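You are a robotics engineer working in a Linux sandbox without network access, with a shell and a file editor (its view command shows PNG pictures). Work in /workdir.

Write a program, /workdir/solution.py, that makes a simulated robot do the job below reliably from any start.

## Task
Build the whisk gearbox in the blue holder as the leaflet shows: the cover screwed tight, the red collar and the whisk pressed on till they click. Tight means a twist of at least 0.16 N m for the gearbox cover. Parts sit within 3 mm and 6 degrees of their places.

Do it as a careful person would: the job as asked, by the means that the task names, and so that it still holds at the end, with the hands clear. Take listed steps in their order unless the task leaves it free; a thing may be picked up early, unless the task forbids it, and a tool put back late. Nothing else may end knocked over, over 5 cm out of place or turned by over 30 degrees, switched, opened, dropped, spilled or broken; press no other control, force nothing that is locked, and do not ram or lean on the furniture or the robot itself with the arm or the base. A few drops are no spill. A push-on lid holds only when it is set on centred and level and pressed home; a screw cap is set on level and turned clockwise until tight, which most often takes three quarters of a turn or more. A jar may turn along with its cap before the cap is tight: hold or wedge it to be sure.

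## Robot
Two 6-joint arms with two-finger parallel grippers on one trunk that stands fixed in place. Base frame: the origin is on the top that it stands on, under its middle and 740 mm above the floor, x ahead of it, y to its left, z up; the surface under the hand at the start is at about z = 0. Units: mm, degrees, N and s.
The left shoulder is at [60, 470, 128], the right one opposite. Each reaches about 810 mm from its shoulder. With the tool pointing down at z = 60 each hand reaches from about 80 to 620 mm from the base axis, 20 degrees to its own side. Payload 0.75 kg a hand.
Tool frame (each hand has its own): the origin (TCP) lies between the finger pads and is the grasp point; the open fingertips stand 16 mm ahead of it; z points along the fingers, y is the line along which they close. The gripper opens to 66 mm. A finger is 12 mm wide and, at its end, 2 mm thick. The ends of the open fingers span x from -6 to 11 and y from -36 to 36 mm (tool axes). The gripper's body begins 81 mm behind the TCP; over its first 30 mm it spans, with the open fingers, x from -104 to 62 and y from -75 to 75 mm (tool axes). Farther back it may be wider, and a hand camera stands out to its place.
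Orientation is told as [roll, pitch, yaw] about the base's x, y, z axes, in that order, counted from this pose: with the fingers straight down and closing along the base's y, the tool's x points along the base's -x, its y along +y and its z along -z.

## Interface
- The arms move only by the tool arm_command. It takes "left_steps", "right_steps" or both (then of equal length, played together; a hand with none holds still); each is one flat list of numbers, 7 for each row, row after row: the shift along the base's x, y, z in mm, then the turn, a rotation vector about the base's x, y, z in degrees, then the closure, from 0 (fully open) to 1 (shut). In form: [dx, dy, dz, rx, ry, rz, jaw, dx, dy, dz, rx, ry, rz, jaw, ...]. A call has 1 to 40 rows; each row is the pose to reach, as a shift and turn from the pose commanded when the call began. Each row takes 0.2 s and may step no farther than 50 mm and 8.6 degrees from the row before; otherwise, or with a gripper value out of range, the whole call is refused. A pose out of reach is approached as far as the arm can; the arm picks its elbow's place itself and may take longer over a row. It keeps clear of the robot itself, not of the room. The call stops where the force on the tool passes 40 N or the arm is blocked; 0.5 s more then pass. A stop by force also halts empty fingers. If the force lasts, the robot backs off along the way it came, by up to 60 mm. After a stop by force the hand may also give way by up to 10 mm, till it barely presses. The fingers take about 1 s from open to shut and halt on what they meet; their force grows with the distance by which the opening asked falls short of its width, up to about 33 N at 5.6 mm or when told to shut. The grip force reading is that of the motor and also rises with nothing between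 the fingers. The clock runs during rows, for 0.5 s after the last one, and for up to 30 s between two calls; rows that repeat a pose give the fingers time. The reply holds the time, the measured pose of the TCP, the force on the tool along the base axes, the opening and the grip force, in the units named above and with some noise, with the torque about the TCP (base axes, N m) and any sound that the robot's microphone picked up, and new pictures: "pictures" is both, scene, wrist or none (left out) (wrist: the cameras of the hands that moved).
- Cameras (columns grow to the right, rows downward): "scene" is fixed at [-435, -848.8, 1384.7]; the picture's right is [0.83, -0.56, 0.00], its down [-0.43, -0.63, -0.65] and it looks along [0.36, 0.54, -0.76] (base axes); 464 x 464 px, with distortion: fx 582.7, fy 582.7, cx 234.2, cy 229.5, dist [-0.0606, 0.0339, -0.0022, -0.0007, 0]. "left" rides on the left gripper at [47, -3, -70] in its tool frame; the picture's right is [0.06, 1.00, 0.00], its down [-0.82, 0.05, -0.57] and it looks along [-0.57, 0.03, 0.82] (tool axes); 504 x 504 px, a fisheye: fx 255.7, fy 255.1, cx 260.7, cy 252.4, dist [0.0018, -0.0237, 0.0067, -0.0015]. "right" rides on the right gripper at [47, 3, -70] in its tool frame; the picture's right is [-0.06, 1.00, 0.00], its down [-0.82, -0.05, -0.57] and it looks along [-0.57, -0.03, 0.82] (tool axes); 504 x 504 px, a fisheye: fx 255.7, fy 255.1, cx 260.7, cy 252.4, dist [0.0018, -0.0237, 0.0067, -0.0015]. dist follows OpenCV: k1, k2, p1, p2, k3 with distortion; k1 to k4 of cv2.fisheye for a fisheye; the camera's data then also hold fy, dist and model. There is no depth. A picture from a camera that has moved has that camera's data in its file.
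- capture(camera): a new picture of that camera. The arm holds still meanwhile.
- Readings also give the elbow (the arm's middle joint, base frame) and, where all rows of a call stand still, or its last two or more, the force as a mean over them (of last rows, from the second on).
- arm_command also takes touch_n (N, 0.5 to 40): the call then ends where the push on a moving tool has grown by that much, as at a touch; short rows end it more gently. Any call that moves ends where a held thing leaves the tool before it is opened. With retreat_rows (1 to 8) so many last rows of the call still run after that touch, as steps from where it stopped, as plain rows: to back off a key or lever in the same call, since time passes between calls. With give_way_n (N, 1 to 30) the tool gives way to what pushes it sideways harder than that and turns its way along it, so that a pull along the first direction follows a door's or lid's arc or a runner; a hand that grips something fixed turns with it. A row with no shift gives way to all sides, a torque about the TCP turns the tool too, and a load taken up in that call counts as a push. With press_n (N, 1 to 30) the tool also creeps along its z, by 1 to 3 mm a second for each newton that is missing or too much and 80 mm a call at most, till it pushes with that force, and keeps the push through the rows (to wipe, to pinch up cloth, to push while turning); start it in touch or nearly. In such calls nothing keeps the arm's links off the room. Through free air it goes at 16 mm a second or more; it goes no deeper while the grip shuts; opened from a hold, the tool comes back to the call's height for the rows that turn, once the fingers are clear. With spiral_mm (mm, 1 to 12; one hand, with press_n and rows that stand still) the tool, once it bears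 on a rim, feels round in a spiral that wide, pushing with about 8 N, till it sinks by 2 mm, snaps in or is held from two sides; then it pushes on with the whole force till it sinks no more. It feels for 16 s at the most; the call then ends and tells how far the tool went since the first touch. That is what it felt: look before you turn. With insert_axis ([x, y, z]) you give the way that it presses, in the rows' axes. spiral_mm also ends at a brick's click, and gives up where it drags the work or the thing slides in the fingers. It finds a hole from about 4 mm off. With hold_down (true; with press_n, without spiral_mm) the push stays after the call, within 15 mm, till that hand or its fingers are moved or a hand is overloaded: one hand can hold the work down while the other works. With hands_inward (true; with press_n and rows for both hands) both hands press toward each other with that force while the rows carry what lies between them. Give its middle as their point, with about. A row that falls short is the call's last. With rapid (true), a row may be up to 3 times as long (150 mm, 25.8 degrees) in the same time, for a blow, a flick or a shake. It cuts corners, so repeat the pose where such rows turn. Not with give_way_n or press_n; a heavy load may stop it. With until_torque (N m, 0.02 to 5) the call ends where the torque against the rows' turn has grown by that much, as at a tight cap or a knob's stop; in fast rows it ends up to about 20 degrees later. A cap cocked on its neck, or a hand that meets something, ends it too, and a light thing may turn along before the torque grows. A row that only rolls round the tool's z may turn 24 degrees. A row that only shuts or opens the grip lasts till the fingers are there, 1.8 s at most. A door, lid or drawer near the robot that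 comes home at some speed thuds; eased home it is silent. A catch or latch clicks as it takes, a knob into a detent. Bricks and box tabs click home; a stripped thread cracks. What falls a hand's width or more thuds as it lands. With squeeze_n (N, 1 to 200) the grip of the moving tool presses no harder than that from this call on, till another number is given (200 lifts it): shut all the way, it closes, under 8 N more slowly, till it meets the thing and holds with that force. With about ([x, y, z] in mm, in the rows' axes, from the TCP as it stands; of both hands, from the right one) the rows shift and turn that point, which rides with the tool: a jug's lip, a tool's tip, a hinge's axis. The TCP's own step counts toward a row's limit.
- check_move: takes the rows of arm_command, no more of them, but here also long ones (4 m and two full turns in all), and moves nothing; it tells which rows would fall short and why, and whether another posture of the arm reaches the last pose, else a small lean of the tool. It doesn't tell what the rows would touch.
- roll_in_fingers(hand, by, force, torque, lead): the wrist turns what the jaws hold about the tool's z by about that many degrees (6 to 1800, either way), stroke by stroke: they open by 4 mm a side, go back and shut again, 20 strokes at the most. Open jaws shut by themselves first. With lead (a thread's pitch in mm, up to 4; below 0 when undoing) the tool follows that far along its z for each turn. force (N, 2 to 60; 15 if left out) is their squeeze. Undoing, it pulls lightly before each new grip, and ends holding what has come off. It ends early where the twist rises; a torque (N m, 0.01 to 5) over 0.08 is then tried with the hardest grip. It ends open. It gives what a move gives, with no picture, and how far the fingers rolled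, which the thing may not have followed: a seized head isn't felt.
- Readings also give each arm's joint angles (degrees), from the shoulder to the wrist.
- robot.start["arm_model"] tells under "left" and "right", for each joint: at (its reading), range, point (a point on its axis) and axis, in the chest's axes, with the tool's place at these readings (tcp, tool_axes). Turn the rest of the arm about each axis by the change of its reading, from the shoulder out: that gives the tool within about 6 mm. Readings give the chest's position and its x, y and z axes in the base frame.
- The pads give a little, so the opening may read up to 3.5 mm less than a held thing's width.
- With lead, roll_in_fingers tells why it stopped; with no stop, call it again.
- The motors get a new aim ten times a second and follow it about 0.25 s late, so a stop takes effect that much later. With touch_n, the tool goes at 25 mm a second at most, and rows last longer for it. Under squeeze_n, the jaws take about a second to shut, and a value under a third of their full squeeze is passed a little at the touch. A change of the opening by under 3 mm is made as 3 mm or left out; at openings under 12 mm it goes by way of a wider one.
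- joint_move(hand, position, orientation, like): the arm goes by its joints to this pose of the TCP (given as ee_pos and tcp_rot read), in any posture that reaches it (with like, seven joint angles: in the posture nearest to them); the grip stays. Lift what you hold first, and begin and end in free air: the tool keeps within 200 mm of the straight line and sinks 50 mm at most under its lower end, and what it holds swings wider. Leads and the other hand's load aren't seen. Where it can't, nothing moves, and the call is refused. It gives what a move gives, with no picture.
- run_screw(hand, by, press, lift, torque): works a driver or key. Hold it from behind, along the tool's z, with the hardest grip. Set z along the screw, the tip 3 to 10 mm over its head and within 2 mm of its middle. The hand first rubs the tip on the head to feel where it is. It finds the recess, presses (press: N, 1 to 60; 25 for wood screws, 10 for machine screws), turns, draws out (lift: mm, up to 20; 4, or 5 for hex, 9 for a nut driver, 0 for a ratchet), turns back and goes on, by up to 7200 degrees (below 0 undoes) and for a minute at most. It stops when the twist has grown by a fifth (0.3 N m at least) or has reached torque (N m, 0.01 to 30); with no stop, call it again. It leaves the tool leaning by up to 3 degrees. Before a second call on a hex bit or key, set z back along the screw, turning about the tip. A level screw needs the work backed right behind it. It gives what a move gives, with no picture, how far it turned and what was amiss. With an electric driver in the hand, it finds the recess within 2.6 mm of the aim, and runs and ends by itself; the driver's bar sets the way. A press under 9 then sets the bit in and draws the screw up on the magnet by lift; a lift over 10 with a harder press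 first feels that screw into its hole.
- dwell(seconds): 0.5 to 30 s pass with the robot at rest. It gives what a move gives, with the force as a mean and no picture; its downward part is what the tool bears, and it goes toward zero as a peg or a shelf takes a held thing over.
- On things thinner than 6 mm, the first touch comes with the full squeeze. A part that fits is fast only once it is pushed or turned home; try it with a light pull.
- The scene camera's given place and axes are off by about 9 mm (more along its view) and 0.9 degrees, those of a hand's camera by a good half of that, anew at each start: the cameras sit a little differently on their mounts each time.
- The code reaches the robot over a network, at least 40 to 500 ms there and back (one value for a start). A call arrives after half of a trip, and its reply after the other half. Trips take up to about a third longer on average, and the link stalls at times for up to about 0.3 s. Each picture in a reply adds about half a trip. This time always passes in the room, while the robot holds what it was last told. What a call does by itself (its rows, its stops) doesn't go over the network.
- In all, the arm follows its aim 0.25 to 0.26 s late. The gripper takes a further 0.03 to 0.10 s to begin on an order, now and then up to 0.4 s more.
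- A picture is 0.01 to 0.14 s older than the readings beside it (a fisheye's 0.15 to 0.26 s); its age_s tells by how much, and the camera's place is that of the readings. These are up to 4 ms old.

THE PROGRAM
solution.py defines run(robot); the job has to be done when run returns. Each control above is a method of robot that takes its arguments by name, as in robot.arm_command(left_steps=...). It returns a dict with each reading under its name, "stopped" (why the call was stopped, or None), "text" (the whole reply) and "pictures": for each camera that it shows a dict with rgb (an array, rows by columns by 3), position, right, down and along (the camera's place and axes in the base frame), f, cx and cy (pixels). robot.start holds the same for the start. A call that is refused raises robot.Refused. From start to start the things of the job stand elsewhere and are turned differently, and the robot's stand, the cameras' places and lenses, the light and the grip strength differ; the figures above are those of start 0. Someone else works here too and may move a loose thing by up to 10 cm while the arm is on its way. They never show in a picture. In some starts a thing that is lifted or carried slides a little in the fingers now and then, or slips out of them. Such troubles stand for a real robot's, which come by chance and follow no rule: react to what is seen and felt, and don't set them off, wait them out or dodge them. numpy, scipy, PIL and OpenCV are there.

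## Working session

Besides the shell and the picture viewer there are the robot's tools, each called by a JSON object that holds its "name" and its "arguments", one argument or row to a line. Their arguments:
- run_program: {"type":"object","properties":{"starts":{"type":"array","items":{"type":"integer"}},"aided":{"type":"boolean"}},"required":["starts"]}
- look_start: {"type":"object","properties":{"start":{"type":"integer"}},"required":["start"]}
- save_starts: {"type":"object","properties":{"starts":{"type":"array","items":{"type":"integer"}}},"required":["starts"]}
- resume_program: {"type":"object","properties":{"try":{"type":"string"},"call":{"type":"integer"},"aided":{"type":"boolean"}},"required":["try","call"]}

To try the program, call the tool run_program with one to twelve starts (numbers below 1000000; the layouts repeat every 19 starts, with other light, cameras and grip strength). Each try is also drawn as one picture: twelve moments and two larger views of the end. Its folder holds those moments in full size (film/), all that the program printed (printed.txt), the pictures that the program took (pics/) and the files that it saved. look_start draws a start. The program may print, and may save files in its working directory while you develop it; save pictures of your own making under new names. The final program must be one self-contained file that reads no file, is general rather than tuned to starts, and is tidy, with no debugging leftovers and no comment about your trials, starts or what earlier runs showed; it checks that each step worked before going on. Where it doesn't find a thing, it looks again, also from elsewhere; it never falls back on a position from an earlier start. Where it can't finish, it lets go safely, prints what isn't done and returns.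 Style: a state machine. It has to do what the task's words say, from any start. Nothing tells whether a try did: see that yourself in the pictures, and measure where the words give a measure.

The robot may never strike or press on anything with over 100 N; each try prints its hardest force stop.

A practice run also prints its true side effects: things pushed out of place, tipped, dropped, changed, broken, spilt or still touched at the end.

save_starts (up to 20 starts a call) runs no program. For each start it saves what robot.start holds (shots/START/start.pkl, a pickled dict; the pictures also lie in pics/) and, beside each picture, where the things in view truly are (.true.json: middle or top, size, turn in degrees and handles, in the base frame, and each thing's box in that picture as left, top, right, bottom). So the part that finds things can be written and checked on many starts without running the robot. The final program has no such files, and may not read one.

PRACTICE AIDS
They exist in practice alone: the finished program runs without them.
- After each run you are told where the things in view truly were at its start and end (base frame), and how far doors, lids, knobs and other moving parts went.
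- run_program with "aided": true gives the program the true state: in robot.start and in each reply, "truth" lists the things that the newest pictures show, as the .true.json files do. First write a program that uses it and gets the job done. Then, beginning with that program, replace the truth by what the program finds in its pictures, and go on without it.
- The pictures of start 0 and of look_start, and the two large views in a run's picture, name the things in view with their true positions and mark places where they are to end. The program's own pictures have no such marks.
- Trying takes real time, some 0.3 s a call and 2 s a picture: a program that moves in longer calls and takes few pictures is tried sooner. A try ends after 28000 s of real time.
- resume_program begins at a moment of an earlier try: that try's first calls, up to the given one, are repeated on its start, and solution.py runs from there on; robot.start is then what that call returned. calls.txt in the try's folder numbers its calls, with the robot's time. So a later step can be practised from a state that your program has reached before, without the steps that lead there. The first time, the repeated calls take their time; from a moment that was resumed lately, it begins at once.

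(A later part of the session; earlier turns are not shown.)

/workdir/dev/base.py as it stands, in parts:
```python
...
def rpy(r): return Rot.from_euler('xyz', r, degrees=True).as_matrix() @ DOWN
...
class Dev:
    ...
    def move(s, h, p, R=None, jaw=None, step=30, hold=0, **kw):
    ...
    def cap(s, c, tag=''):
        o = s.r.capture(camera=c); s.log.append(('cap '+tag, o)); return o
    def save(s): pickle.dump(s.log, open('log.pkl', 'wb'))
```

```bash
cd /workdir; ls runs/003_start4 runs/003_start4/pics | head -60; head -12 runs/003_start4/printed.txt; head -20 runs/003_start4/calls.txt | cut -c1-250; python3 -c "
from PIL import Image
import glob
f=sorted(glob.glob('runs/003_start4/pics/*.png'))[3:]
print(f)
for k in (0,6):
    M=Image.new('RGB',(504*3,504*2))
    for j,n in enumerate(f[k:k+6]): M.paste(Image.open(n).rotate(180),((j//2)*504,(j%2)*504))
    M.save(f'v/a{k}.png')
"
```

```text
runs/003_start4:
calls.txt
film
film.png
log.pkl
pics
printed.txt
solution.py

runs/003_start4/pics:
000_left.json
000_left.png
000_right.json
000_right.png
000_scene.json
000_scene.png
003_left.json
003_left.png
006_left.json
006_left.png
008_left.json
008_left.png
010_left.json
010_left.png
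013_left.json
013_left.png
015_left.json
015_left.png
020_right.json
020_right.png
022_right.json
022_right.png
025_right.json
025_right.png
027_right.json
027_right.png
029_right.json
029_right.png
032_right.json
032_right.png
/workdir/runs/003_start4 ['Refused', 'start']
dict_keys(['stopped', 'text', 'clock', 'left_ee_pos', 'left_tcp_rot', 'left_force', 'left_wrist_torque', 'left_opening', 'left_finger_force', 'left_joint angles', 'left_elbow', 'right_ee_pos', 'right_tcp_rot', 'right_force', 'right_wrist_torque', 'right_opening', 'right_finger_force', 'right_joint angles', 'right_elbow', 'chest position', 'chest axes', 'truth', 'pictures', 'arm_model'])
right to [ 300 -300  250] err [3.8 3.9 3.2] [0.1 0.  0.2] F [5.5, 5.3, 2.9] None
left to [422.6 110.  215. ] err [-2.8  0.1  0.1] [ 0.1  0.4 -0.7] F [3.6, -4.5, 3.0] None
left to [438.4  10.  215. ] err [-2.7 13.8 -2. ] [ 0.1  0.2 -0.7] F [-2.3, 4.9, -0.6] None
left to [382.6 110.  140. ] err [-4.7 12.  -7.5] [ 0.8  0.7 -0.7] F [5.0, -9.8, -0.4] None
left to [398.4  10.  140. ] err [-4.7 16.   0.1] [ 0.3 -0.1 -0.5] F [-4.6, 11.4, -3.7] None
left to [347.6 110.   75. ] err [-3.9 13.5 -4.7] [ 0.8  0.5 -0.6] F [3.8, -9.1, -2.1] None
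left to [363.4  10.   75. ] err [-4.5 17.9 -1.3] [ 0.  -0.1 -0.4] F [-3.6, 8.9, -0.4] None
dict_keys(['stopped', 'text', 'taken', 'truth', 'pictures'])
taken
left to [300 100 200] err [-3.5 11.9 -9. ] [ 0.6  0.2 -0.2] F [3.3, -5.3, -1.5] None
1 1.6 s arm_command
2 3.5 s arm_command
3 3.6 s capture
4 5.2 s arm_command
5 5.4 s capture
6 7.4 s arm_command
7 7.5 s capture
8 9.1 s arm_command
9 9.2 s capture
10 10.9 s arm_command
11 11.1 s capture
12 12.6 s arm_command
13 12.7 s capture
14 14.7 s arm_command
15 16.7 s arm_command
16 18.8 s arm_command
17 18.9 s capture
18 20.4 s arm_command
19 20.6 s capture
20 22.3 s arm_command
['runs/003_start4/pics/003_left.png', 'runs/003_start4/pics/006_left.png', 'runs/003_start4/pics/008_left.png', 'runs/003_start4/pics/010_left.png', 'runs/003_start4/pics/013_left.png', 'runs/003_start4/pics/015_left.png', 'runs/003_start4/pics/020_right.png', 'runs/003_start4/pics/022_right.png', 'runs/003_start4/pics/025_right.png', 'runs/003_start4/pics/027_right.png', 'runs/003_start4/pics/029_right.png', 'runs/003_start4/pics/032_right.png']
```

View /workdir/v/a0.png

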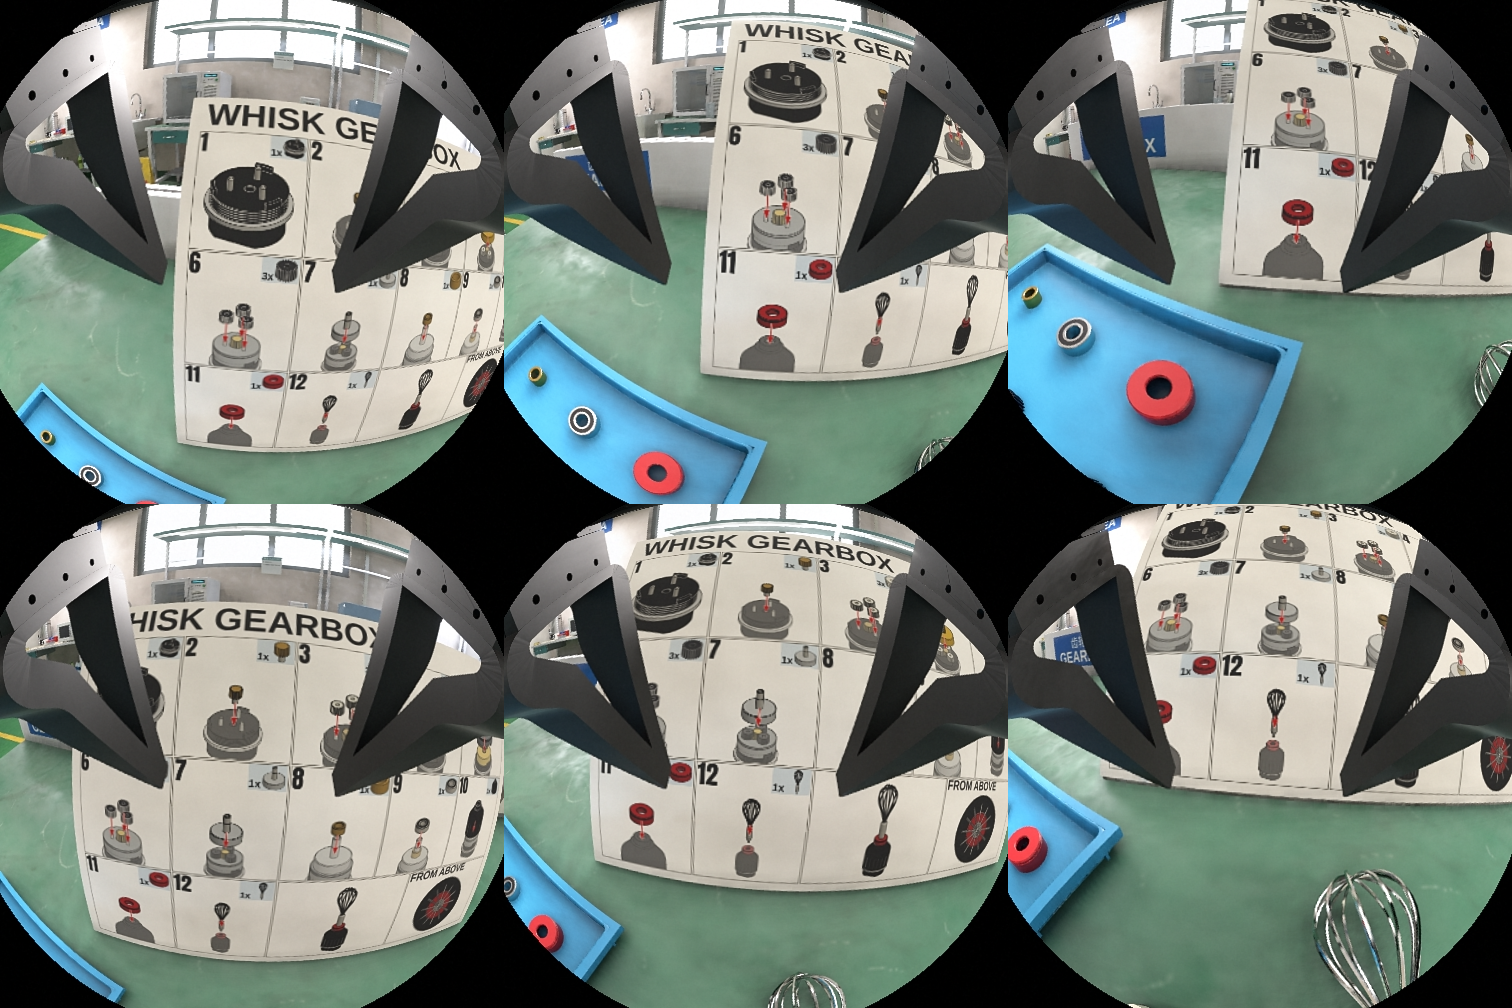

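View /workdir/v/a6.png

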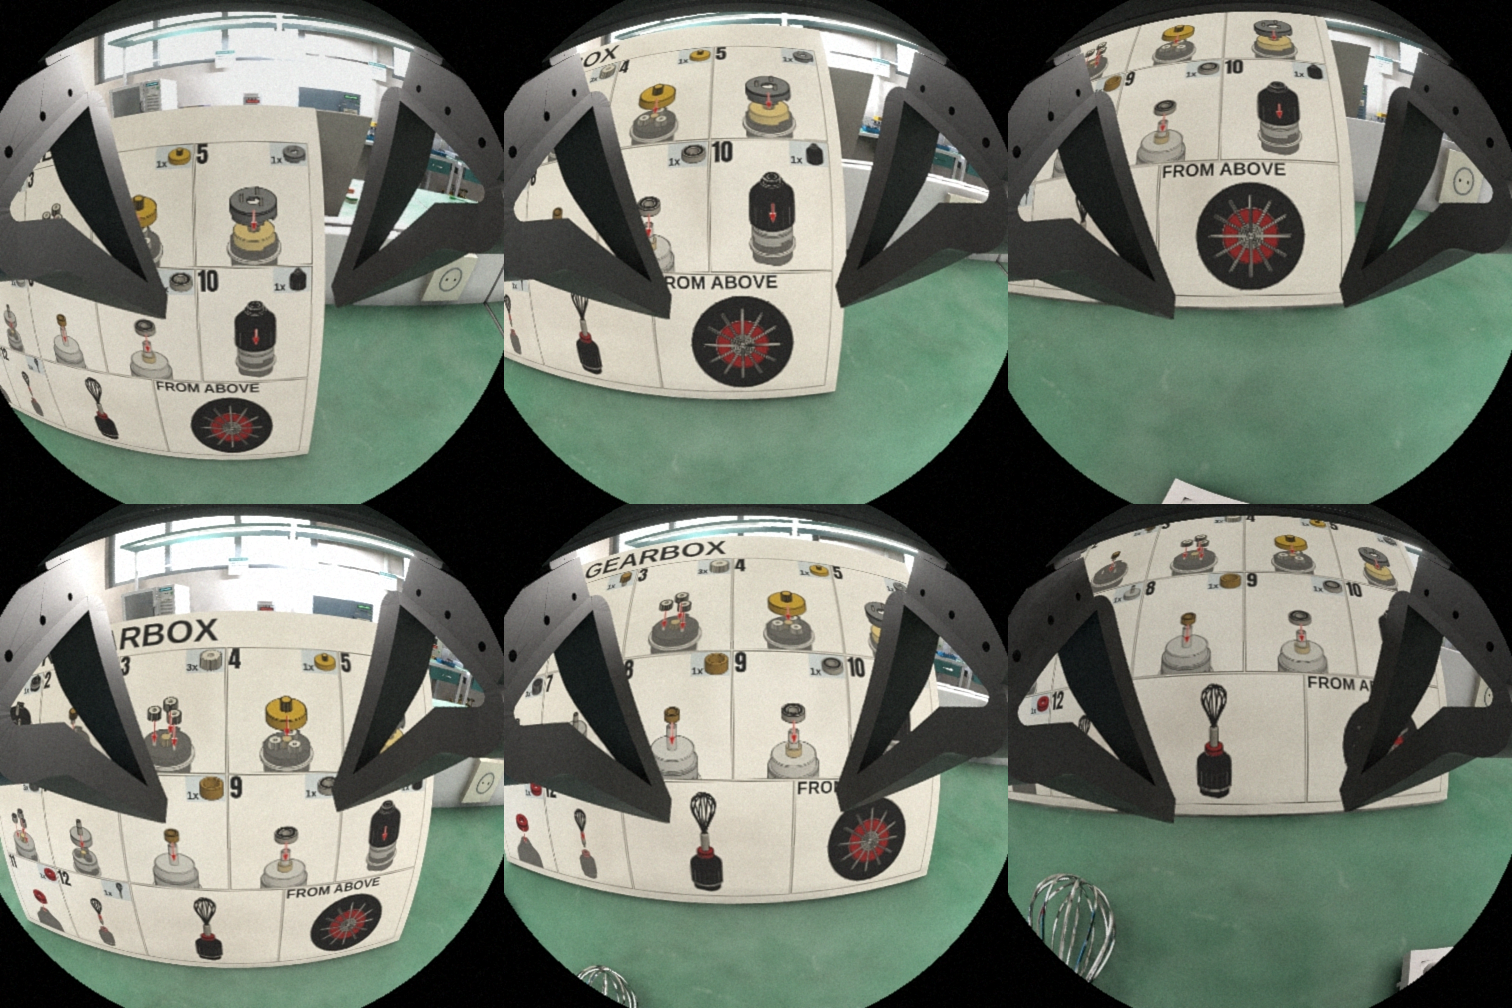

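```bash
cd /workdir; python3 -c "
import pickle
L=pickle.load(open('runs/003_start4/log.pkl','rb'))
print(L[3][1]['text']); print(L[1][1]['text'][-300:])
print(L[2][1]['truth'][:3])
print({k:v for k,v in L[2][1]['pictures']['left'].items() if k!='rgb'})
"; ls runs/003_start4/film
```

```text
clock: 5.2
left_ee_pos: [435.7, 23.8, 213.0]
left_tcp_rot: [0.1, -24.8, 8.3]
left_force: [-2.3, 4.9, -0.6]
left_wrist_torque: [-0.16, -0.04, -0.1]
left_opening: 66.0
left_finger_force: 0.0
left_joint angles: [57.4, 51.3, 0.0, 14.0, -23.1, 103.0, 58.1]
left_elbow: [206.0, 241.2, 269.1]
left hand out of reach, approached as far as the arm can: row 4 (row 4: the arm is stretched; short by 12.0 mm and 0.0 degrees)
right_ee_pos: [302.9, -297.2, 252.5]
right_tcp_rot: [0.0, 0.2, 0.1]
right_force: [5.2, 4.7, 1.8]
right_wrist_torque: [0.06, -0.07, 0.0]
right_opening: 66.0
right_finger_force: 0.0
right_joint angles: [35.4, -11.4, 0.0, 97.9, 0.1, 93.6, 35.2]
right_elbow: [59.1, -470.2, 434.2]
left joints allow a turn about the tool's z of: [230.0, -110.0]
chest position: [-0.0, 0.1, 127.9]
chest axes: [[1.0, 0.0, 0.0], [0.0, 1.0, 0.0], [0.0, 0.0, 1.0]]
ht_opening: 66.0
right_finger_force: 0.1
right_joint angles: [35.4, -11.3, 0.0, 97.9, 0.1, 93.6, 35.2]
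right_elbow: [59.1, -470.2, 434.2]
left joints allow a turn about the tool's z of: [230.0, -110.0]
chest position: [-0.0, 0.1, 127.9]
chest axes: [[1.0, 0.0, 0.0], [0.0, 1.0, 0.0], [0.0, 0.0, 1.0]]
[{'name': 'brass pinion', 'centre': [225.0, -57.0, 9.0], 'size': [12.0, 12.0, 18.0], 'yaw': 141.0, 'tilt': 0, 'foot_top_z': [0.0, 18.0]}, {'name': 'yellow bell gear', 'centre': [171.0, -210.0, 17.0], 'size': [45.0, 45.0, 26.0], 'yaw': -100.0, 'tilt': 0, 'foot_top_z': [4.0, 30.0]}, {'name': 'pin deck', 'centre': [153.0, -308.0, 17.0], 'size': [51.0, 51.0, 26.0], 'yaw': -100.0, 'tilt': 0, 'foot_top_z': [4.0, 30.0]}]
{'position': array([349.4,  96.1, 259.1]), 'right': array([-0.1968,  0.9802, -0.0227]), 'down': array([0.4901, 0.1184, 0.8636]), 'along': array([ 0.8492,  0.1589, -0.5037]), 'f': 255.7, 'cx': 260.7, 'cy': 252.4, 'fy': 255.1, 'dist': array([ 0.0018, -0.0237,  0.0067, -0.0015]), 'model': 'fisheye', 'age_s': 0.214}
00_0s.png
01_5s.png
02_5s.png
03_11s.png
04_11s.png
05_17s.png
06_17s.png
07_22s.png
08_22s.png
09_27s.png
10_27s.png
11_28s.png
```

View /workdir/runs/003_start4/film.png

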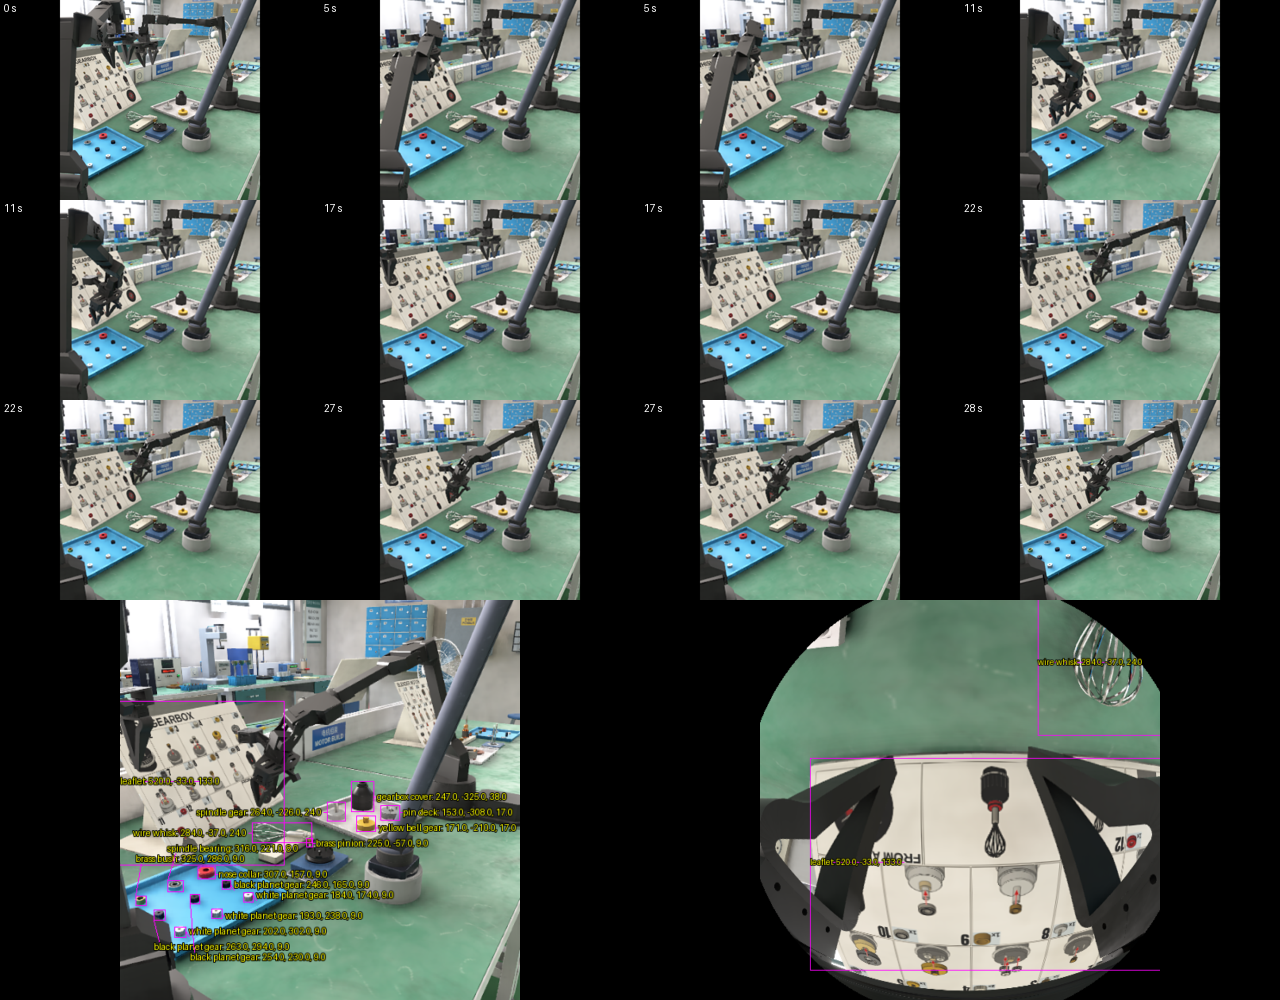

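```bash
cd /workdir; cat > dev/e2.py <<'EOF'
def run(robot):
    d = Dev(robot)
    d.move('left', [250, 280, 200], rpy([0, 0, 0]))
    def look(h, c, z, yaw, back, pitch=0, tag=''):
        a = np.radians(yaw)
        d.move(h, [c[0]+back*np.cos(a), c[1]+back*np.sin(a), z], rpy([0, pitch, yaw]), hold=1)
        d.cap(h, tag)
    B = (250, 10)
    look('right', B, 130, 0, 40, tag='base')
    look('right', B, 75, 0, 45, tag='base')
    look('right', B, 75, 0, 0, tag='base')
    look('right', B, 75, 60, 0, tag='base')
    look('right', B, 75, 120, 0, tag='base')
    look('right', B, 75, 120, -45, -25, tag='base')
    look('right', B, 70, 60, -45, -30, tag='base')
    look('right', B, 70, 0, -45, -30, tag='base')
    d.move('right', [250, -100, 130], rpy([0, 0, 0]))
    for n, c, z in (('yellow', (188, -182), 55), ('spindle', (278, -212), 70), ('deck', (156, -276), 55), ('cover', (246, -307), 100)):
        d.move('right', [c[0], c[1], 120], rpy([0, 0, 0]))
        look('right', c, z, 0, 45, tag=n) if n != 'deck' else look('right', c, z, 90, 45, tag=n)
        look('right', c, z, 0, 0, tag=n)
        look('right', c, max(z-15, 50), 0, -45, -30, tag=n)
        d.move('right', [c[0], c[1], 120], rpy([0, 0, 0]))
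    T = {}
    for t in robot.start['truth']: T.setdefault(t['name'], t['centre'])
    for n in ('white planet gear', 'black planet gear', 'brass bush', 'spindle bearing', 'nose collar', 'brass pinion'):
        look('left', T[n], 45, 0, 45, tag=n)
        look('left', T[n], 40, 0, 0, tag=n)
        if n != 'brass pinion': look('left', T[n], 40, 0, -20, -30, tag=n)
    d.move('left', [400, 120, 60], rpy([0, 0, 0]))
    look('left', T['brass pinion'], 30, -45, -25, -35, tag='brass pinion')
    d.move('left', [300, 200, 120], rpy([0, 0, 0]))
    d.save()
EOF
cat dev/base.py dev/e2.py > solution.py
```

```text
(no output)
```

{"name": "run_program", "arguments": {
  "starts": [5],
  "aided": true
}}

```text
start 5: the program ran to its end; ended at 87 s after 88 calls; force stops 0; side effects: none; picture: runs/004_start5/film.png
truly, at the start (base frame, mm): brass pinion middle [461.0, 98.0, 9.0], turned 29.0 degrees; yellow bell gear middle [188.0, -182.0, 17.0], turned -109.0 degrees; pin deck middle [156.0, -276.0, 17.0], turned -109.0 degrees; spindle gear middle [278.0, -212.0, 24.0], turned -109.0 degrees; brass bush middle [217.0, 325.0, 9.0], turned -72.0 degrees; spindle bearing middle [237.0, 263.0, 8.0], turned -72.0 degrees; white planet gear middle [99.0, 286.0, 9.0], turned -72.0 degrees; black planet gear middle [158.0, 306.0, 9.0], turned -72.0 degrees; white planet gear middle [119.0, 224.0, 9.0], turned -72.0 degrees; black planet gear middle [178.0, 244.0, 9.0], turned -72.0 degrees; white planet gear middle [140.0, 163.0, 9.0], turned -72.0 degrees; black planet gear middle [199.0, 182.0, 9.0], turned -72.0 degrees; gearbox cover middle [246.0, -307.0, 38.0], turned -109.0 degrees; nose collar middle [258.0, 201.0, 9.0], turned -72.0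 degrees; wire whisk middle [347.0, -44.0, 24.0], turned 61.0 degrees; gear base middle [250.0, 10.0, 26.0], turned -90.0 degrees
truly, at the end (base frame, mm): brass pinion middle [461.0, 98.0, 9.0], turned 29.0 degrees; yellow bell gear middle [188.0, -182.0, 17.0], turned -109.0 degrees; pin deck middle [156.0, -277.0, 17.0], turned -108.0 degrees; spindle gear middle [175.0, -232.0, 24.0], turned -116.0 degrees; brass bush middle [217.0, 325.0, 9.0], turned -72.0 degrees; spindle bearing middle [237.0, 263.0, 8.0], turned -72.0 degrees; white planet gear middle [99.0, 286.0, 9.0], turned -72.0 degrees; black planet gear middle [158.0, 306.0, 9.0], turned -72.0 degrees; white planet gear middle [119.0, 224.0, 9.0], turned -72.0 degrees; black planet gear middle [178.0, 244.0, 9.0], turned -72.0 degrees; white planet gear middle [140.0, 163.0, 9.0], turned -72.0 degrees; black planet gear middle [199.0, 182.0, 9.0], turned -72.0 degrees; gearbox cover middle [201.0, -457.0, 27.0], turned 165.0 degrees; nose collar middle [258.0, 201.0, 9.0], turned -72.0 degrees; wire whisk middle [347.0, -44.0, 24.0], turned 61.0 degrees; blue gear tray middle [178.0, 244.0, 8.0], turned -72.0 degrees
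6. -276.   55.] err [ 20.5 -27.6   8.2] [24.4  3.5 38.1] F [4.1, 4.2, 3.4] None
right to [ 111. -276.   50.] err [ 23.7 -29.1   8.2] [ 3.3  5.6 43.7] F [2.4, 5.1, 0.5] None
right to [ 156 -276  120] err [ 22.1 -31.8   2.7] [24.4  5.4 36.4] F [-3.8, -1.0, -1.5] None
right to [ 246 -307  120] err [ 22.2 -28.    5.3] [25.   5.8 36. ] F [-5.6, -0.8, -2.6] None
right to [ 291. -307.  100.] err [ 19.9 -30.2   3.4] [25.1  6.3 36.1] F [-4.5, -0.8, -0.3] None
right to [ 246. -307.  100.] err [ 25.9 -28.9   2.5] [24.9  6.2 36.4] F [6.1, 1.0, 0.7] None
right to [ 201. -307.   85.] err [ 25.8 -29.3   6.9] [ 3.6  5.8 44. ] F [4.6, 0.9, 2.6] None
right to [ 246 -307  120] err [ 22.  -29.3   3.4] [24.6  5.8 36.8] F [-5.1, -1.0, -1.3] None
left to [144. 286.  45.] err [-1.3  0.8  6.3] [-0.6 -0.5  0.1] F [1.1, 0.0, 4.1] None
left to [ 99. 286.  40.] err [6.3 1.  6.4] [ 0.2 -0.3  0.1] F [1.7, -5.8, -0.4] None
left to [ 79. 286.  40.] err [26.3  1.1  6.3] [ 0.2 29.7  0.2] F [3.4, -5.5, -0.6] None
left to [203. 306.  45.] err [23.4  3.8  6.8] [-0.1 29.6  0.2] F [-6.1, 2.4, -0.9] None
left to [158. 306.  40.] err [26.6  4.2  5.9] [ 0.1 30.1  0.1] F [5.7, -2.8, -2.0] None
left to [138. 306.  40.] err [27.   2.7  5.6] [-0.2 30.   0.1] F [4.4, -5.5, -0.8] None
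left to [262. 325.  45.] err [25.1  2.1  4.9] [-0.1 29.8  0.3] F [-6.2, 2.5, 0.9] None
left to [217. 325.  40.] err [27.9  2.2  3.9] [ 0.1 30.4  0.1] F [7.8, -3.2, -3.2] None
left to [197. 325.  40.] err [26.6  1.   5.7] [-0.5 30.3  0.2] F [5.9, -4.7, -0.5] None
left to [282. 263.  45.] err [24.3  2.6  5.9] [-0.1 29.6  0.2] F [-6.4, 3.6, 0.3] None
left to [237. 263.  40.] err [29.3  2.3  1.5] [ 0.1 30.4  0.1] F [8.3, -4.1, -2.5] None
left to [217. 263.  40.] err [27.3  2.1  2.1] [-0.3 30.3  0.2] F [5.1, -5.0, -1.3] None
left to [303. 201.  45.] err [25.1  4.8  4. ] [ 0.1 29.9  0.2] F [-6.5, 4.9, 0.6] None
left to [258. 201.  40.] err [26.3  5.   0.4] [ 0.6 30.6  0.1] F [7.6, -5.6, -2.0] None
left to [238. 201.  40.] err [25.8  3.7  0.5] [ 0.4 30.4  0.1] F [4.6, -7.7, -1.9] None
left to [506.  98.  45.] err [-38.2  25.6  -0.5] [ 0.4 22.9  0.6] F [-9.0, 5.1, 1.2] None
left to [461.  98.  40.] err [-38.8  26.1 -13. ] [ 1.  24.1  0.5] F [14.8, -11.6, -2.4] None
left to [400 120  60] err [-34.7  26.1 -10. ] [ 0.9 23.7  0.3] F [10.7, -7.3, -2.4] None
left to [443.3 115.7  30. ] err [-38.9  28.2  -8.9] [16.6 17.8 -0.3] F [7.5, -7.1, -2.5] None
left to [300 200 120] err [-34.2  24.2   0.9] [ 0.1 23.  -0. ] F [6.0, -6.1, -1.0] None
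```

{"name": "save_starts", "arguments": {
  "starts": [19,20,21,38,1000,54321]
}}

```text
shots/19: start.pkl, pics/000_scene.true.json, pics/000_right.true.json, pics/000_left.true.json
shots/20: start.pkl, pics/000_scene.true.json, pics/000_right.true.json, pics/000_left.true.json
shots/21: start.pkl, pics/000_scene.true.json, pics/000_right.true.json, pics/000_left.true.json
shots/38: start.pkl, pics/000_scene.true.json, pics/000_right.true.json, pics/000_left.true.json
shots/1000: start.pkl, pics/000_scene.true.json, pics/000_right.true.json, pics/000_left.true.json
shots/54321: start.pkl, pics/000_scene.true.json, pics/000_right.true.json, pics/000_left.true.json
```

```bash
cd /workdir; python3 -c "
import pickle,json
L=pickle.load(open('runs/004_start5/log.pkl','rb'))
for i,(t,o) in enumerate(L):
    if t=='move':
        x=[l for l in o['text'].split('\n') if not any(l.startswith(k) for k in ['clock','left_','right_','chest']) and 'joints allow' not in l]
        if x or o['stopped']: print(i,o['stopped'],x,o['left_joint angles'],o['right_joint angles'])
for i in [0,19,38,1,20,2,21,1000,1000%19,54321,54321%19]:
    T={t['name']:t for t in json.load(open(f'shots/{i}/pics/000_scene.true.json'))['things']}
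    print(i,i%19,[(T[n]['centre'],T[n]['yaw']) for n in ['brass pinion','wire whisk','nose collar','pin deck']], pickle.load(open(f'shots/{i}/start.pkl','rb'))['pictures']['scene']['position'])
"
```

```text
15 None ["right hand out of reach, approached as far as the arm can: row 3 (row 3: the arm would meet the robot's body; short by 3.0 mm and 4.0 degrees)"] [44.8, -16.5, 0.0, 112.6, 0.0, 84.2, 44.9] [76.6, 14.4, 0.0, 107.5, -26.7, 35.3, 51.4]
23 None ["right hand out of reach, approached as far as the arm can: row 5 (row 5: the arm would meet the robot's body; short by 6.0 mm and 4.0 degrees)"] [44.8, -16.6, 0.0, 112.7, 0.0, 84.2, 44.9] [76.2, -17.2, 0.0, 149.0, -27.7, 25.8, 55.9]
39 None ["right hand out of reach, approached as far as the arm can: row 5 (row 5: the arm would meet the robot's body; short by 4.0 mm and 2.0 degrees)"] [44.7, -16.8, 0.0, 112.7, 0.1, 84.1, 44.8] [76.7, -43.9, 0.0, 163.6, -17.0, 36.7, 45.8]
52 None ["left hand out of reach, approached as far as the arm can: row 2 (row 2: the arm would meet the robot's body; short by 9.0 mm and 0.0 degrees)"] [76.4, -20.3, 0.0, 148.1, -0.4, 52.3, 76.7] [13.8, -13.2, 0.0, 128.6, 24.8, 74.3, -32.3]
54 None ["left hand out of reach, approached as far as the arm can: row 1 (row 1: the arm would meet the robot's body; short by 4.0 mm and 6.0 degrees)"] [76.4, -20.3, 0.0, 148.1, -0.4, 52.3, 76.7] [13.8, -13.2, 0.0, 128.6, 24.8, 74.3, -32.3]
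80 None ['left hand out of reach, approached as far as the arm can: row 8 (row 8: the arm is stretched; short by 10.0 mm and 1.0 degrees)'] [35.5, 66.4, 0.0, 16.9, 14.3, 115.1, 40.1] [13.7, -13.1, 0.0, 128.4, 24.8, 74.5, -32.3]
0 0 [([438.0, 190.0, 9.0], 21.0), ([388.0, -29.0, 23.0], -51.0), ([363.0, 189.0, 9.0], -83.0), ([168.0, -297.0, 17.0], -64.0)] [-435.  -848.8 1384.7]
19 0 [([438.0, 190.0, 9.0], 21.0), ([388.0, -29.0, 23.0], -51.0), ([363.0, 189.0, 9.0], -83.0), ([168.0, -297.0, 17.0], -64.0)] [178.2 601.8 800.9]
38 0 [([438.0, 190.0, 9.0], 21.0), ([388.0, -30.0, 23.0], -51.0), ([364.0, 189.0, 9.0], -83.0), ([168.0, -297.0, 17.0], -64.0)] [-299.1 -454.7 1177.1]
1 1 [([413.0, -211.0, 9.0], 154.0), ([291.0, -158.0, 15.0], -104.0), ([177.0, 128.0, 9.0], -123.0), ([189.0, -335.0, 17.0], -101.0)] [-397.7  420.6  630.8]
20 1 [([413.0, -211.0, 9.0], 154.0), ([291.0, -158.0, 15.0], -104.0), ([177.0, 128.0, 9.0], -123.0), ([189.0, -335.0, 17.0], -101.0)] [-299.7  588.7  534.7]
2 2 [([162.0, -147.0, 9.0], -139.0), ([358.0, 39.0, 15.0], -91.0), ([332.0, 194.0, 9.0], -92.0), ([266.0, -310.0, 17.0], -85.0)] [-165.1 -362.1  877. ]
21 2 [([162.0, -148.0, 9.0], -139.0), ([358.0, 39.0, 15.0], -91.0), ([332.0, 193.0, 9.0], -92.0), ([266.0, -310.0, 17.0], -85.0)] [-220.2 1166.4 1225. ]
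1000 12 [([425.0, 264.0, 9.0], -111.0), ([359.0, 43.0, 23.0], 156.0), ([343.0, 258.0, 9.0], -82.0), ([224.0, -256.0, 17.0], -100.0)] [254.  962.8 332.5]
12 12 [([425.0, 264.0, 9.0], -111.0), ([359.0, 43.0, 23.0], 156.0), ([343.0, 258.0, 9.0], -82.0), ([224.0, -256.0, 17.0], -100.0)] [-15.5 913.  379.5]
54321 0 [([438.0, 190.0, 9.0], 21.0), ([388.0, -29.0, 23.0], -51.0), ([363.0, 189.0, 9.0], -83.0), ([168.0, -297.0, 17.0], -64.0)] [  12.   -59.1 1019.3]
0 0 [([438.0, 190.0, 9.0], 21.0), ([388.0, -29.0, 23.0], -51.0), ([363.0, 189.0, 9.0], -83.0), ([168.0, -297.0, 17.0], -64.0)] [-435.  -848.8 1384.7]
```

```bash
cd /workdir; cat > dev/sheet.py <<'EOF'
import sys,pickle,numpy as np,cv2
def sheet(ims,out,cols=3,labels=None,scale=1):
    ims=[cv2.resize(np.ascontiguousarray(i),None,fx=scale,fy=scale,interpolation=cv2.INTER_CUBIC) if scale!=1 else np.ascontiguousarray(i) for i in ims]
    h=max(i.shape[0] for i in ims); w=max(i.shape[1] for i in ims)
    rows=(len(ims)+cols-1)//cols
    M=np.zeros((h*rows,w*cols,3),np.uint8)
    for j,i in enumerate(ims):
        i=i.copy()
        if labels: cv2.putText(i,str(labels[j]),(4,14),0,0.45,(255,255,0),1,cv2.LINE_AA)
        M[(j//cols)*h:(j//cols)*h+i.shape[0],(j%cols)*w:(j%cols)*w+i.shape[1]]=i
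    cv2.imwrite(out,M[...,::-1])
def pics(run):
    L=pickle.load(open(f'/workdir/runs/{run}/log.pkl','rb'))
    return [(i,t,list(o['pictures'].values())[0]) for i,(t,o) in enumerate(L) if t.startswith('cap')]
EOF
cd dev; python3 -c "
from sheet import *
P=pics('004_start5')
sheet([p['rgb'][::-1,::-1][130:,60:440] for i,t,p in P[:12]],'../v/a.png',4,[f'{i} {t}' for i,t,p in P[:12]])
"
```

```text
(no output)
```

View /workdir/v/a.png

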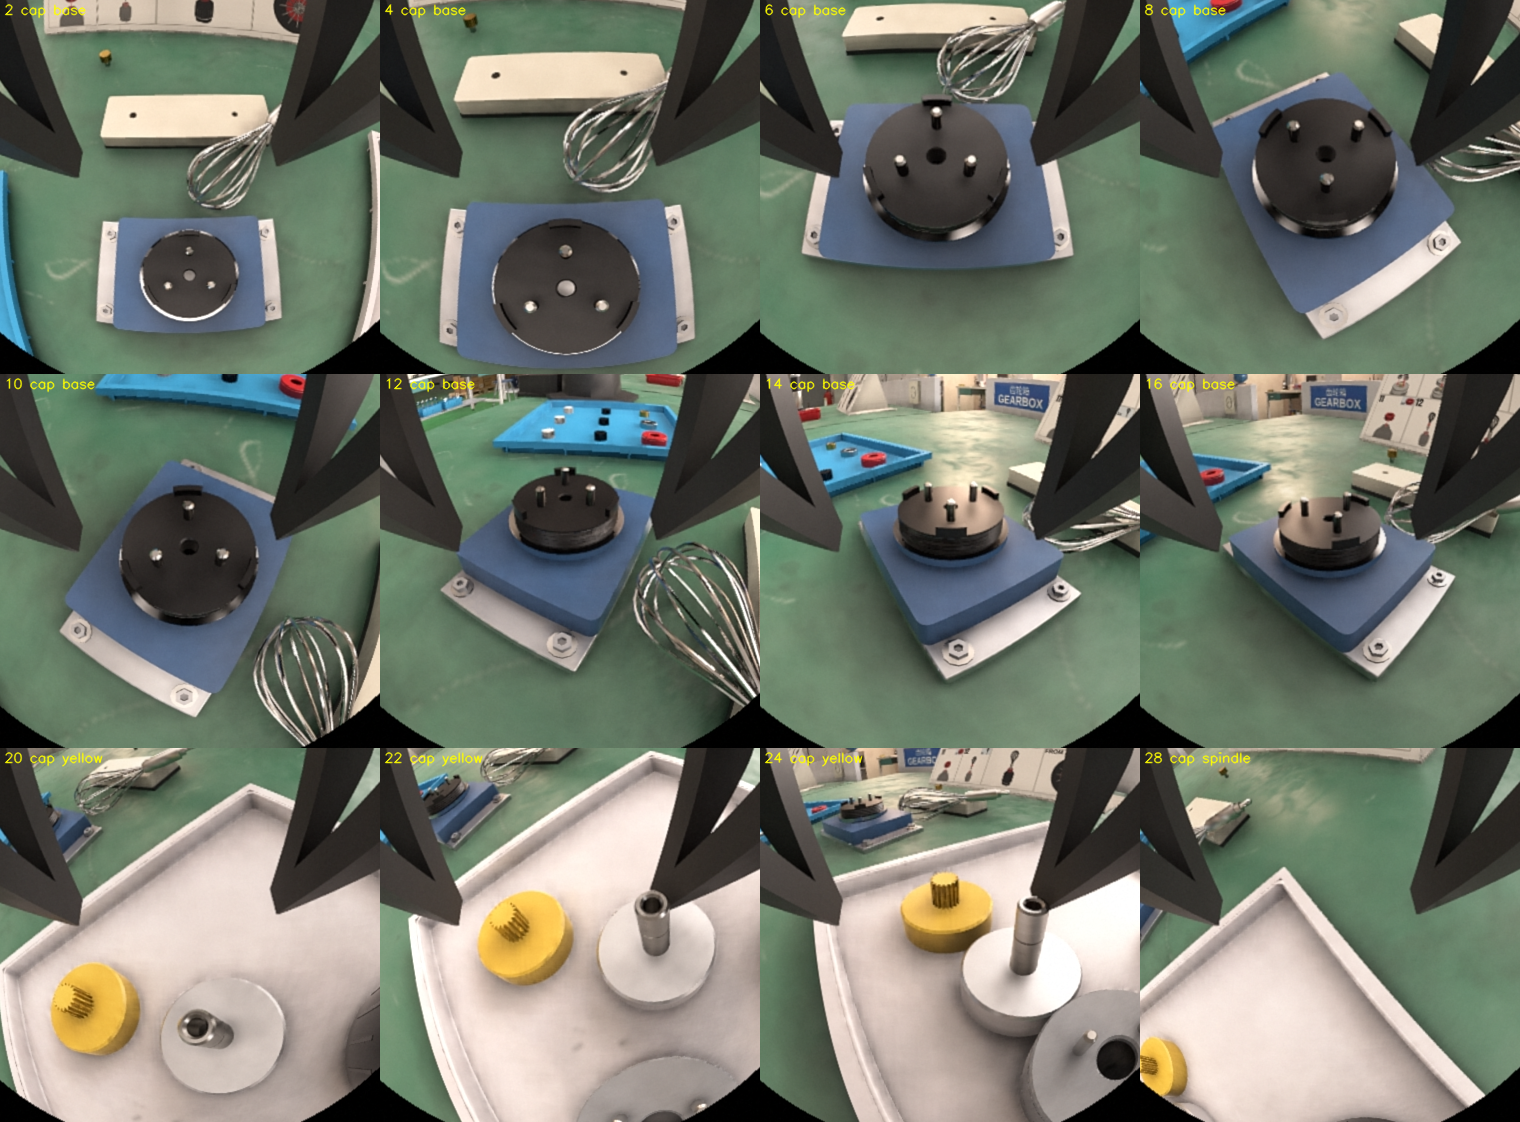

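```bash
cd /workdir; cat > dev/kin.py <<'EOF'
import numpy as np
from scipy.spatial.transform import Rotation as Rot
DOWN = np.diag([-1.0, 1.0, -1.0])
def rpy(r): return Rot.from_euler('xyz', r, degrees=True).as_matrix() @ DOWN
def rv(v): return Rot.from_rotvec(v, degrees=True).as_matrix()
def vr(R): return Rot.from_matrix(R).as_rotvec(degrees=True)
J6=[0,1,3,4,5,6]
class Kin:
    def __init__(s,start,h):
        m=start['arm_model'][h]
        C=np.array(start['chest axes']).T; c=np.array(start['chest position'])
        s.at=np.array(m['at'])[J6]; s.rng=np.array(m['range'])[J6]
        s.pt=np.array(m['point'])[J6]@C.T+c; s.ax=np.array(m['axis'])[J6]@C.T
        s.ax/=np.linalg.norm(s.ax,axis=1)[:,None]
        s.tcp=C@np.array(m['tcp'])+c; s.R=Rot.from_matrix(C@np.array(m['tool_axes']).T).as_matrix()
    def fk(s,q,full=False):
        R=np.eye(3); t=np.zeros(3); P=[];A=[]
        for p,a,d in zip(s.pt,s.ax,q-s.at):
            P.append(R@p+t); A.append(R@a)
            E=rv(a*d); t=t+R@(p-E@p); R=R@E
        x=R@s.tcp+t
        if full: return x,R@s.R,np.array(P),np.array(A)
        return x,R@s.R
    def jac(s,q):
        x,R,P,A=s.fk(q,True)
        return x,R,np.vstack([np.cross(A,x-P).T*np.pi/180,A.T])
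    def ik(s,p,R,q):
        q=np.array(q,float)
        for i in range(30):
            x,Q,J=s.jac(q); e=np.r_[p-x,vr(R@Q.T)]
            if np.abs(e).max()<1e-4: break
            d=np.linalg.solve(J,e); q+=d*min(1,15/np.abs(d).max())
        return q
EOF
cd dev; python3 -c "
from kin import *
import pickle
np.set_printoptions(precision=2,suppress=True,linewidth=160)
s=pickle.load(open('../shots/5/start.pkl','rb'))
L=pickle.load(open('../runs/004_start5/log.pkl','rb'))
for h in ('left','right'):
    k=Kin(s,h); E=[]
    for t,o in L:
        if t=='move':
            x,R=k.fk(np.array(o[h+'_joint angles'])[J6]); E.append(np.r_[x-o[h+'_ee_pos'],vr(R@rpy(o[h+'_tcp_rot']).T)])
    print(np.mean(E,0),np.std(E,0),np.abs(E).max(0))
    x,R,P,A=k.fk(np.zeros(6),True); print(x,R,P,A,k.rng,sep='\n')
for i in (0,1,17,19):
    s=pickle.load(open(f'../shots/{i}/start.pkl','rb'))
    for h in ('left','right'):
        p=s['pictures'][h]; R=rpy(s[h+'_tcp_rot'])
        print(i,h,R.T@(p['position']-s[h+'_ee_pos']),R.T@p['right'],R.T@p['along'],p['f'],p['fy'],p['cx'],p['cy'],p['dist'],p['rgb'].shape, s['arm_model'][h]['point'][1])
"
```

```text
[ 0.06 -0.06 -0.3  -0.   -0.01  0.01] [0.17 0.18 0.19 0.05 0.05 0.05] [0.5  0.48 0.71 0.11 0.11 0.13]
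[119.47 469.86 927.71]
[[ 1.  0. -0.]
 [-0.  1. -0.]
 [ 0.  0.  1.]]
[[ 60.   469.9   79.8 ]
 [ 60.   469.9  127.8 ]
 [119.57 469.88 427.87]
 [119.57 469.88 627.81]
 [119.55 469.93 727.88]
 [119.59 469.85 832.7 ]]
[[ 0.  0. -1.]
 [-0.  1.  0.]
 [-0.  1.  0.]
 [ 0. -0. -1.]
 [-0.  1. -0.]
 [-0. -0. -1.]]
[[-175.  175.]
 [-104.   70.]
 [   2.  178.]
 [-175.  175.]
 [-105.  126.]
 [-175.  175.]]
[-0.04 -0.13 -0.19  0.   -0.    0.  ] [0.23 0.18 0.22 0.05 0.06 0.04] [0.64 0.53 0.75 0.13 0.14 0.1 ]
[ 119.54 -470.14  927.56]
[[ 1. -0. -0.]
 [ 0.  1. -0.]
 [ 0.  0.  1.]]
[[  60.   -470.1    79.8 ]
 [  60.   -470.1   127.8 ]
 [ 119.58 -470.09  427.89]
 [ 119.61 -470.08  627.81]
 [ 119.62 -470.16  727.84]
 [ 119.6  -470.08  832.55]]
[[ 0.  0.  1.]
 [ 0.  1.  0.]
 [ 0.  1. -0.]
 [ 0. -0.  1.]
 [ 0.  1.  0.]
 [-0.  0.  1.]]
[[-175.  175.]
 [-104.   70.]
 [   2.  178.]
 [-175.  175.]
 [-105.  126.]
 [-175.  175.]]
0 left [ 47.43  -3.34 -70.45] [0.06 1.   0.  ] [-0.57  0.03  0.82] 255.7 255.1 260.7 252.4 [ 0.   -0.02  0.01 -0.  ] (504, 504, 3) [60.0, 470.0, 0.0]
0 right [ 47.9    3.23 -68.34] [-0.06  1.    0.  ] [-0.57 -0.03  0.82] 255.7 255.1 260.7 252.4 [ 0.   -0.02  0.01 -0.  ] (504, 504, 3) [60.0, -470.0, 0.0]
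1 left [ 46.97  -2.69 -70.11] [ 0.06  1.   -0.  ] [-0.57  0.04  0.82] 255.7 255.1 260.7 252.4 [ 0.   -0.02  0.01 -0.  ] (504, 504, 3) [60.0, 470.0, 0.0]
1 right [ 47.01   2.18 -68.82] [-0.06  1.   -0.  ] [-0.57 -0.03  0.82] 255.7 255.1 260.7 252.4 [ 0.   -0.02  0.01 -0.  ] (504, 504, 3) [60.0, -470.0, 0.0]
17 left [ 46.43  -2.69 -70.34] [ 0.06  1.   -0.  ] [-0.57  0.03  0.82] 255.7 255.1 260.7 252.4 [ 0.   -0.02  0.01 -0.  ] (504, 504, 3) [60.0, 470.0, 0.0]
17 right [ 47.06   1.72 -68.25] [-0.06  1.   -0.  ] [-0.57 -0.03  0.82] 255.7 255.1 260.7 252.4 [ 0.   -0.02  0.01 -0.  ] (504, 504, 3) [60.0, -470.0, 0.0]
19 left [ 47.63  -2.95 -69.94] [0.06 1.   0.  ] [-0.57  0.03  0.82] 255.7 255.1 260.7 252.4 [ 0.   -0.02  0.01 -0.  ] (504, 504, 3) [60.0, 470.0, 0.0]
19 right [ 47.49   3.14 -69.12] [-0.06  1.    0.  ] [-0.57 -0.03  0.82] 255.7 255.1 260.7 252.4 [ 0.   -0.02  0.01 -0.  ] (504, 504, 3) [60.0, -470.0, 0.0]
```

```bash
cd /workdir; cat > dev/base.py <<'EOF'
import sys; sys.path.insert(0, '/workdir/dev')
import numpy as np, cv2, pickle, os, time
from kin import *
class Dev:
    def __init__(s, robot):
        s.r = robot; s.last = robot.start; s.log = [('start', robot.start)]
        s.cmd = {h: (np.array(s.last[h+'_ee_pos']), rpy(s.last[h+'_tcp_rot'])) for h in ('left', 'right')}
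        s.jaw = {'left': 0.0, 'right': 0.0}; s.quiet = False
    def pose(s, h): return np.array(s.last[h+'_ee_pos']), rpy(s.last[h+'_tcp_rot'])
    def rec(s, tag, o):
        s.last = o; s.log.append((tag, o)); return o
    def move(s, h, p, R=None, jaw=None, step=30, hold=0, check=True, **kw):
        p0, R0 = s.cmd[h]; R = R0 if R is None else R
        if jaw is not None: s.jaw[h] = jaw
        d = np.array(p, float) - p0; w = vr(R @ R0.T)
        n = int(max(1, np.ceil(np.linalg.norm(d)/step), np.ceil(np.linalg.norm(w)/7)))
        rows = [list(d*k/n)+list(w*k/n)+[s.jaw[h]] for k in range(1, n+1)]
        rows += [rows[-1]]*hold
        flat = {h+'_steps': [float(v) for r in rows for v in r]}
        if check:
            c = s.r.check_move(**flat)
            if 'short by' in c['text'] or 'fall short' in c['text'] and 'no row' not in c['text'].lower():
                print('SKIP', h, p, c['text']); return None
        o = s.rec('move', s.r.arm_command(**flat, **kw))
        s.cmd[h] = (np.array(p, float), R); o['cmd'] = (h,)+s.cmd[h]
        q, Q = s.pose(h)
        if not s.quiet: print(h, 'to', np.round(p, 1), 'err', np.round(q-p, 1), np.round(vr(Q@R.T), 1), 'F', o[h+'_force'], o['stopped'])
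        return o
    def cap(s, c, tag=''):
        o = s.r.capture(camera=c); o['state'] = {k: v for k, v in s.last.items() if k not in ('pictures', 'truth')}
        s.log.append(('cap '+tag, o)); return o
    def save(s): pickle.dump(s.log, open('log.pkl', 'wb'))
EOF
cat > dev/e3.py <<'EOF'
def run(robot):
    d = Dev(robot)
    print(robot.check_move(left_steps=[0,0,-10,0,0,0,0]))
    print(robot.check_move(left_steps=[0,0,-10,0,0,0,0, 300,-300,0,0,0,0,0]))
    d.quiet = True
    t = time.time()
    d.move('left', [250, 280, 200], rpy([0, 0, 0]), check=False)
    B = np.array([250., 10, 100])
    d.move('right', B, rpy([0, 0, 0]), check=False)
    for h in ('right', 'left'):
        for ax in range(3):
            for v in list(range(1, 12))+list(range(10, -12, -1))+list(range(-10, 1)):
                p = B.copy(); p[ax] += v
                d.move(h, p, check=False)
        for ax in range(3):
            for v in list(range(1, 5))+list(range(3, -5, -1))+list(range(-3, 1)):
                w = np.zeros(3); w[ax] = v*0.5
                d.move(h, B, rpy(w), check=False)
        for k in range(3): d.rec('dwell', robot.dwell(seconds=1.0)); print(d.last[h+'_ee_pos'], d.last[h+'_force'])
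        if h == 'right':
            d.move('right', [250, -280, 200], check=False); d.move('left', B, check=False)
    print('moves', len(d.log), time.time()-t, d.last['clock']); t = time.time()
    d.cap('left'); print(time.time()-t); t = time.time()
    d.cap('left'); print(time.time()-t); t = time.time()
    d.cap('scene'); print(time.time()-t); t = time.time()
    d.save()
EOF
cat dev/base.py dev/e3.py > solution.py
```

```text
(no output)
```

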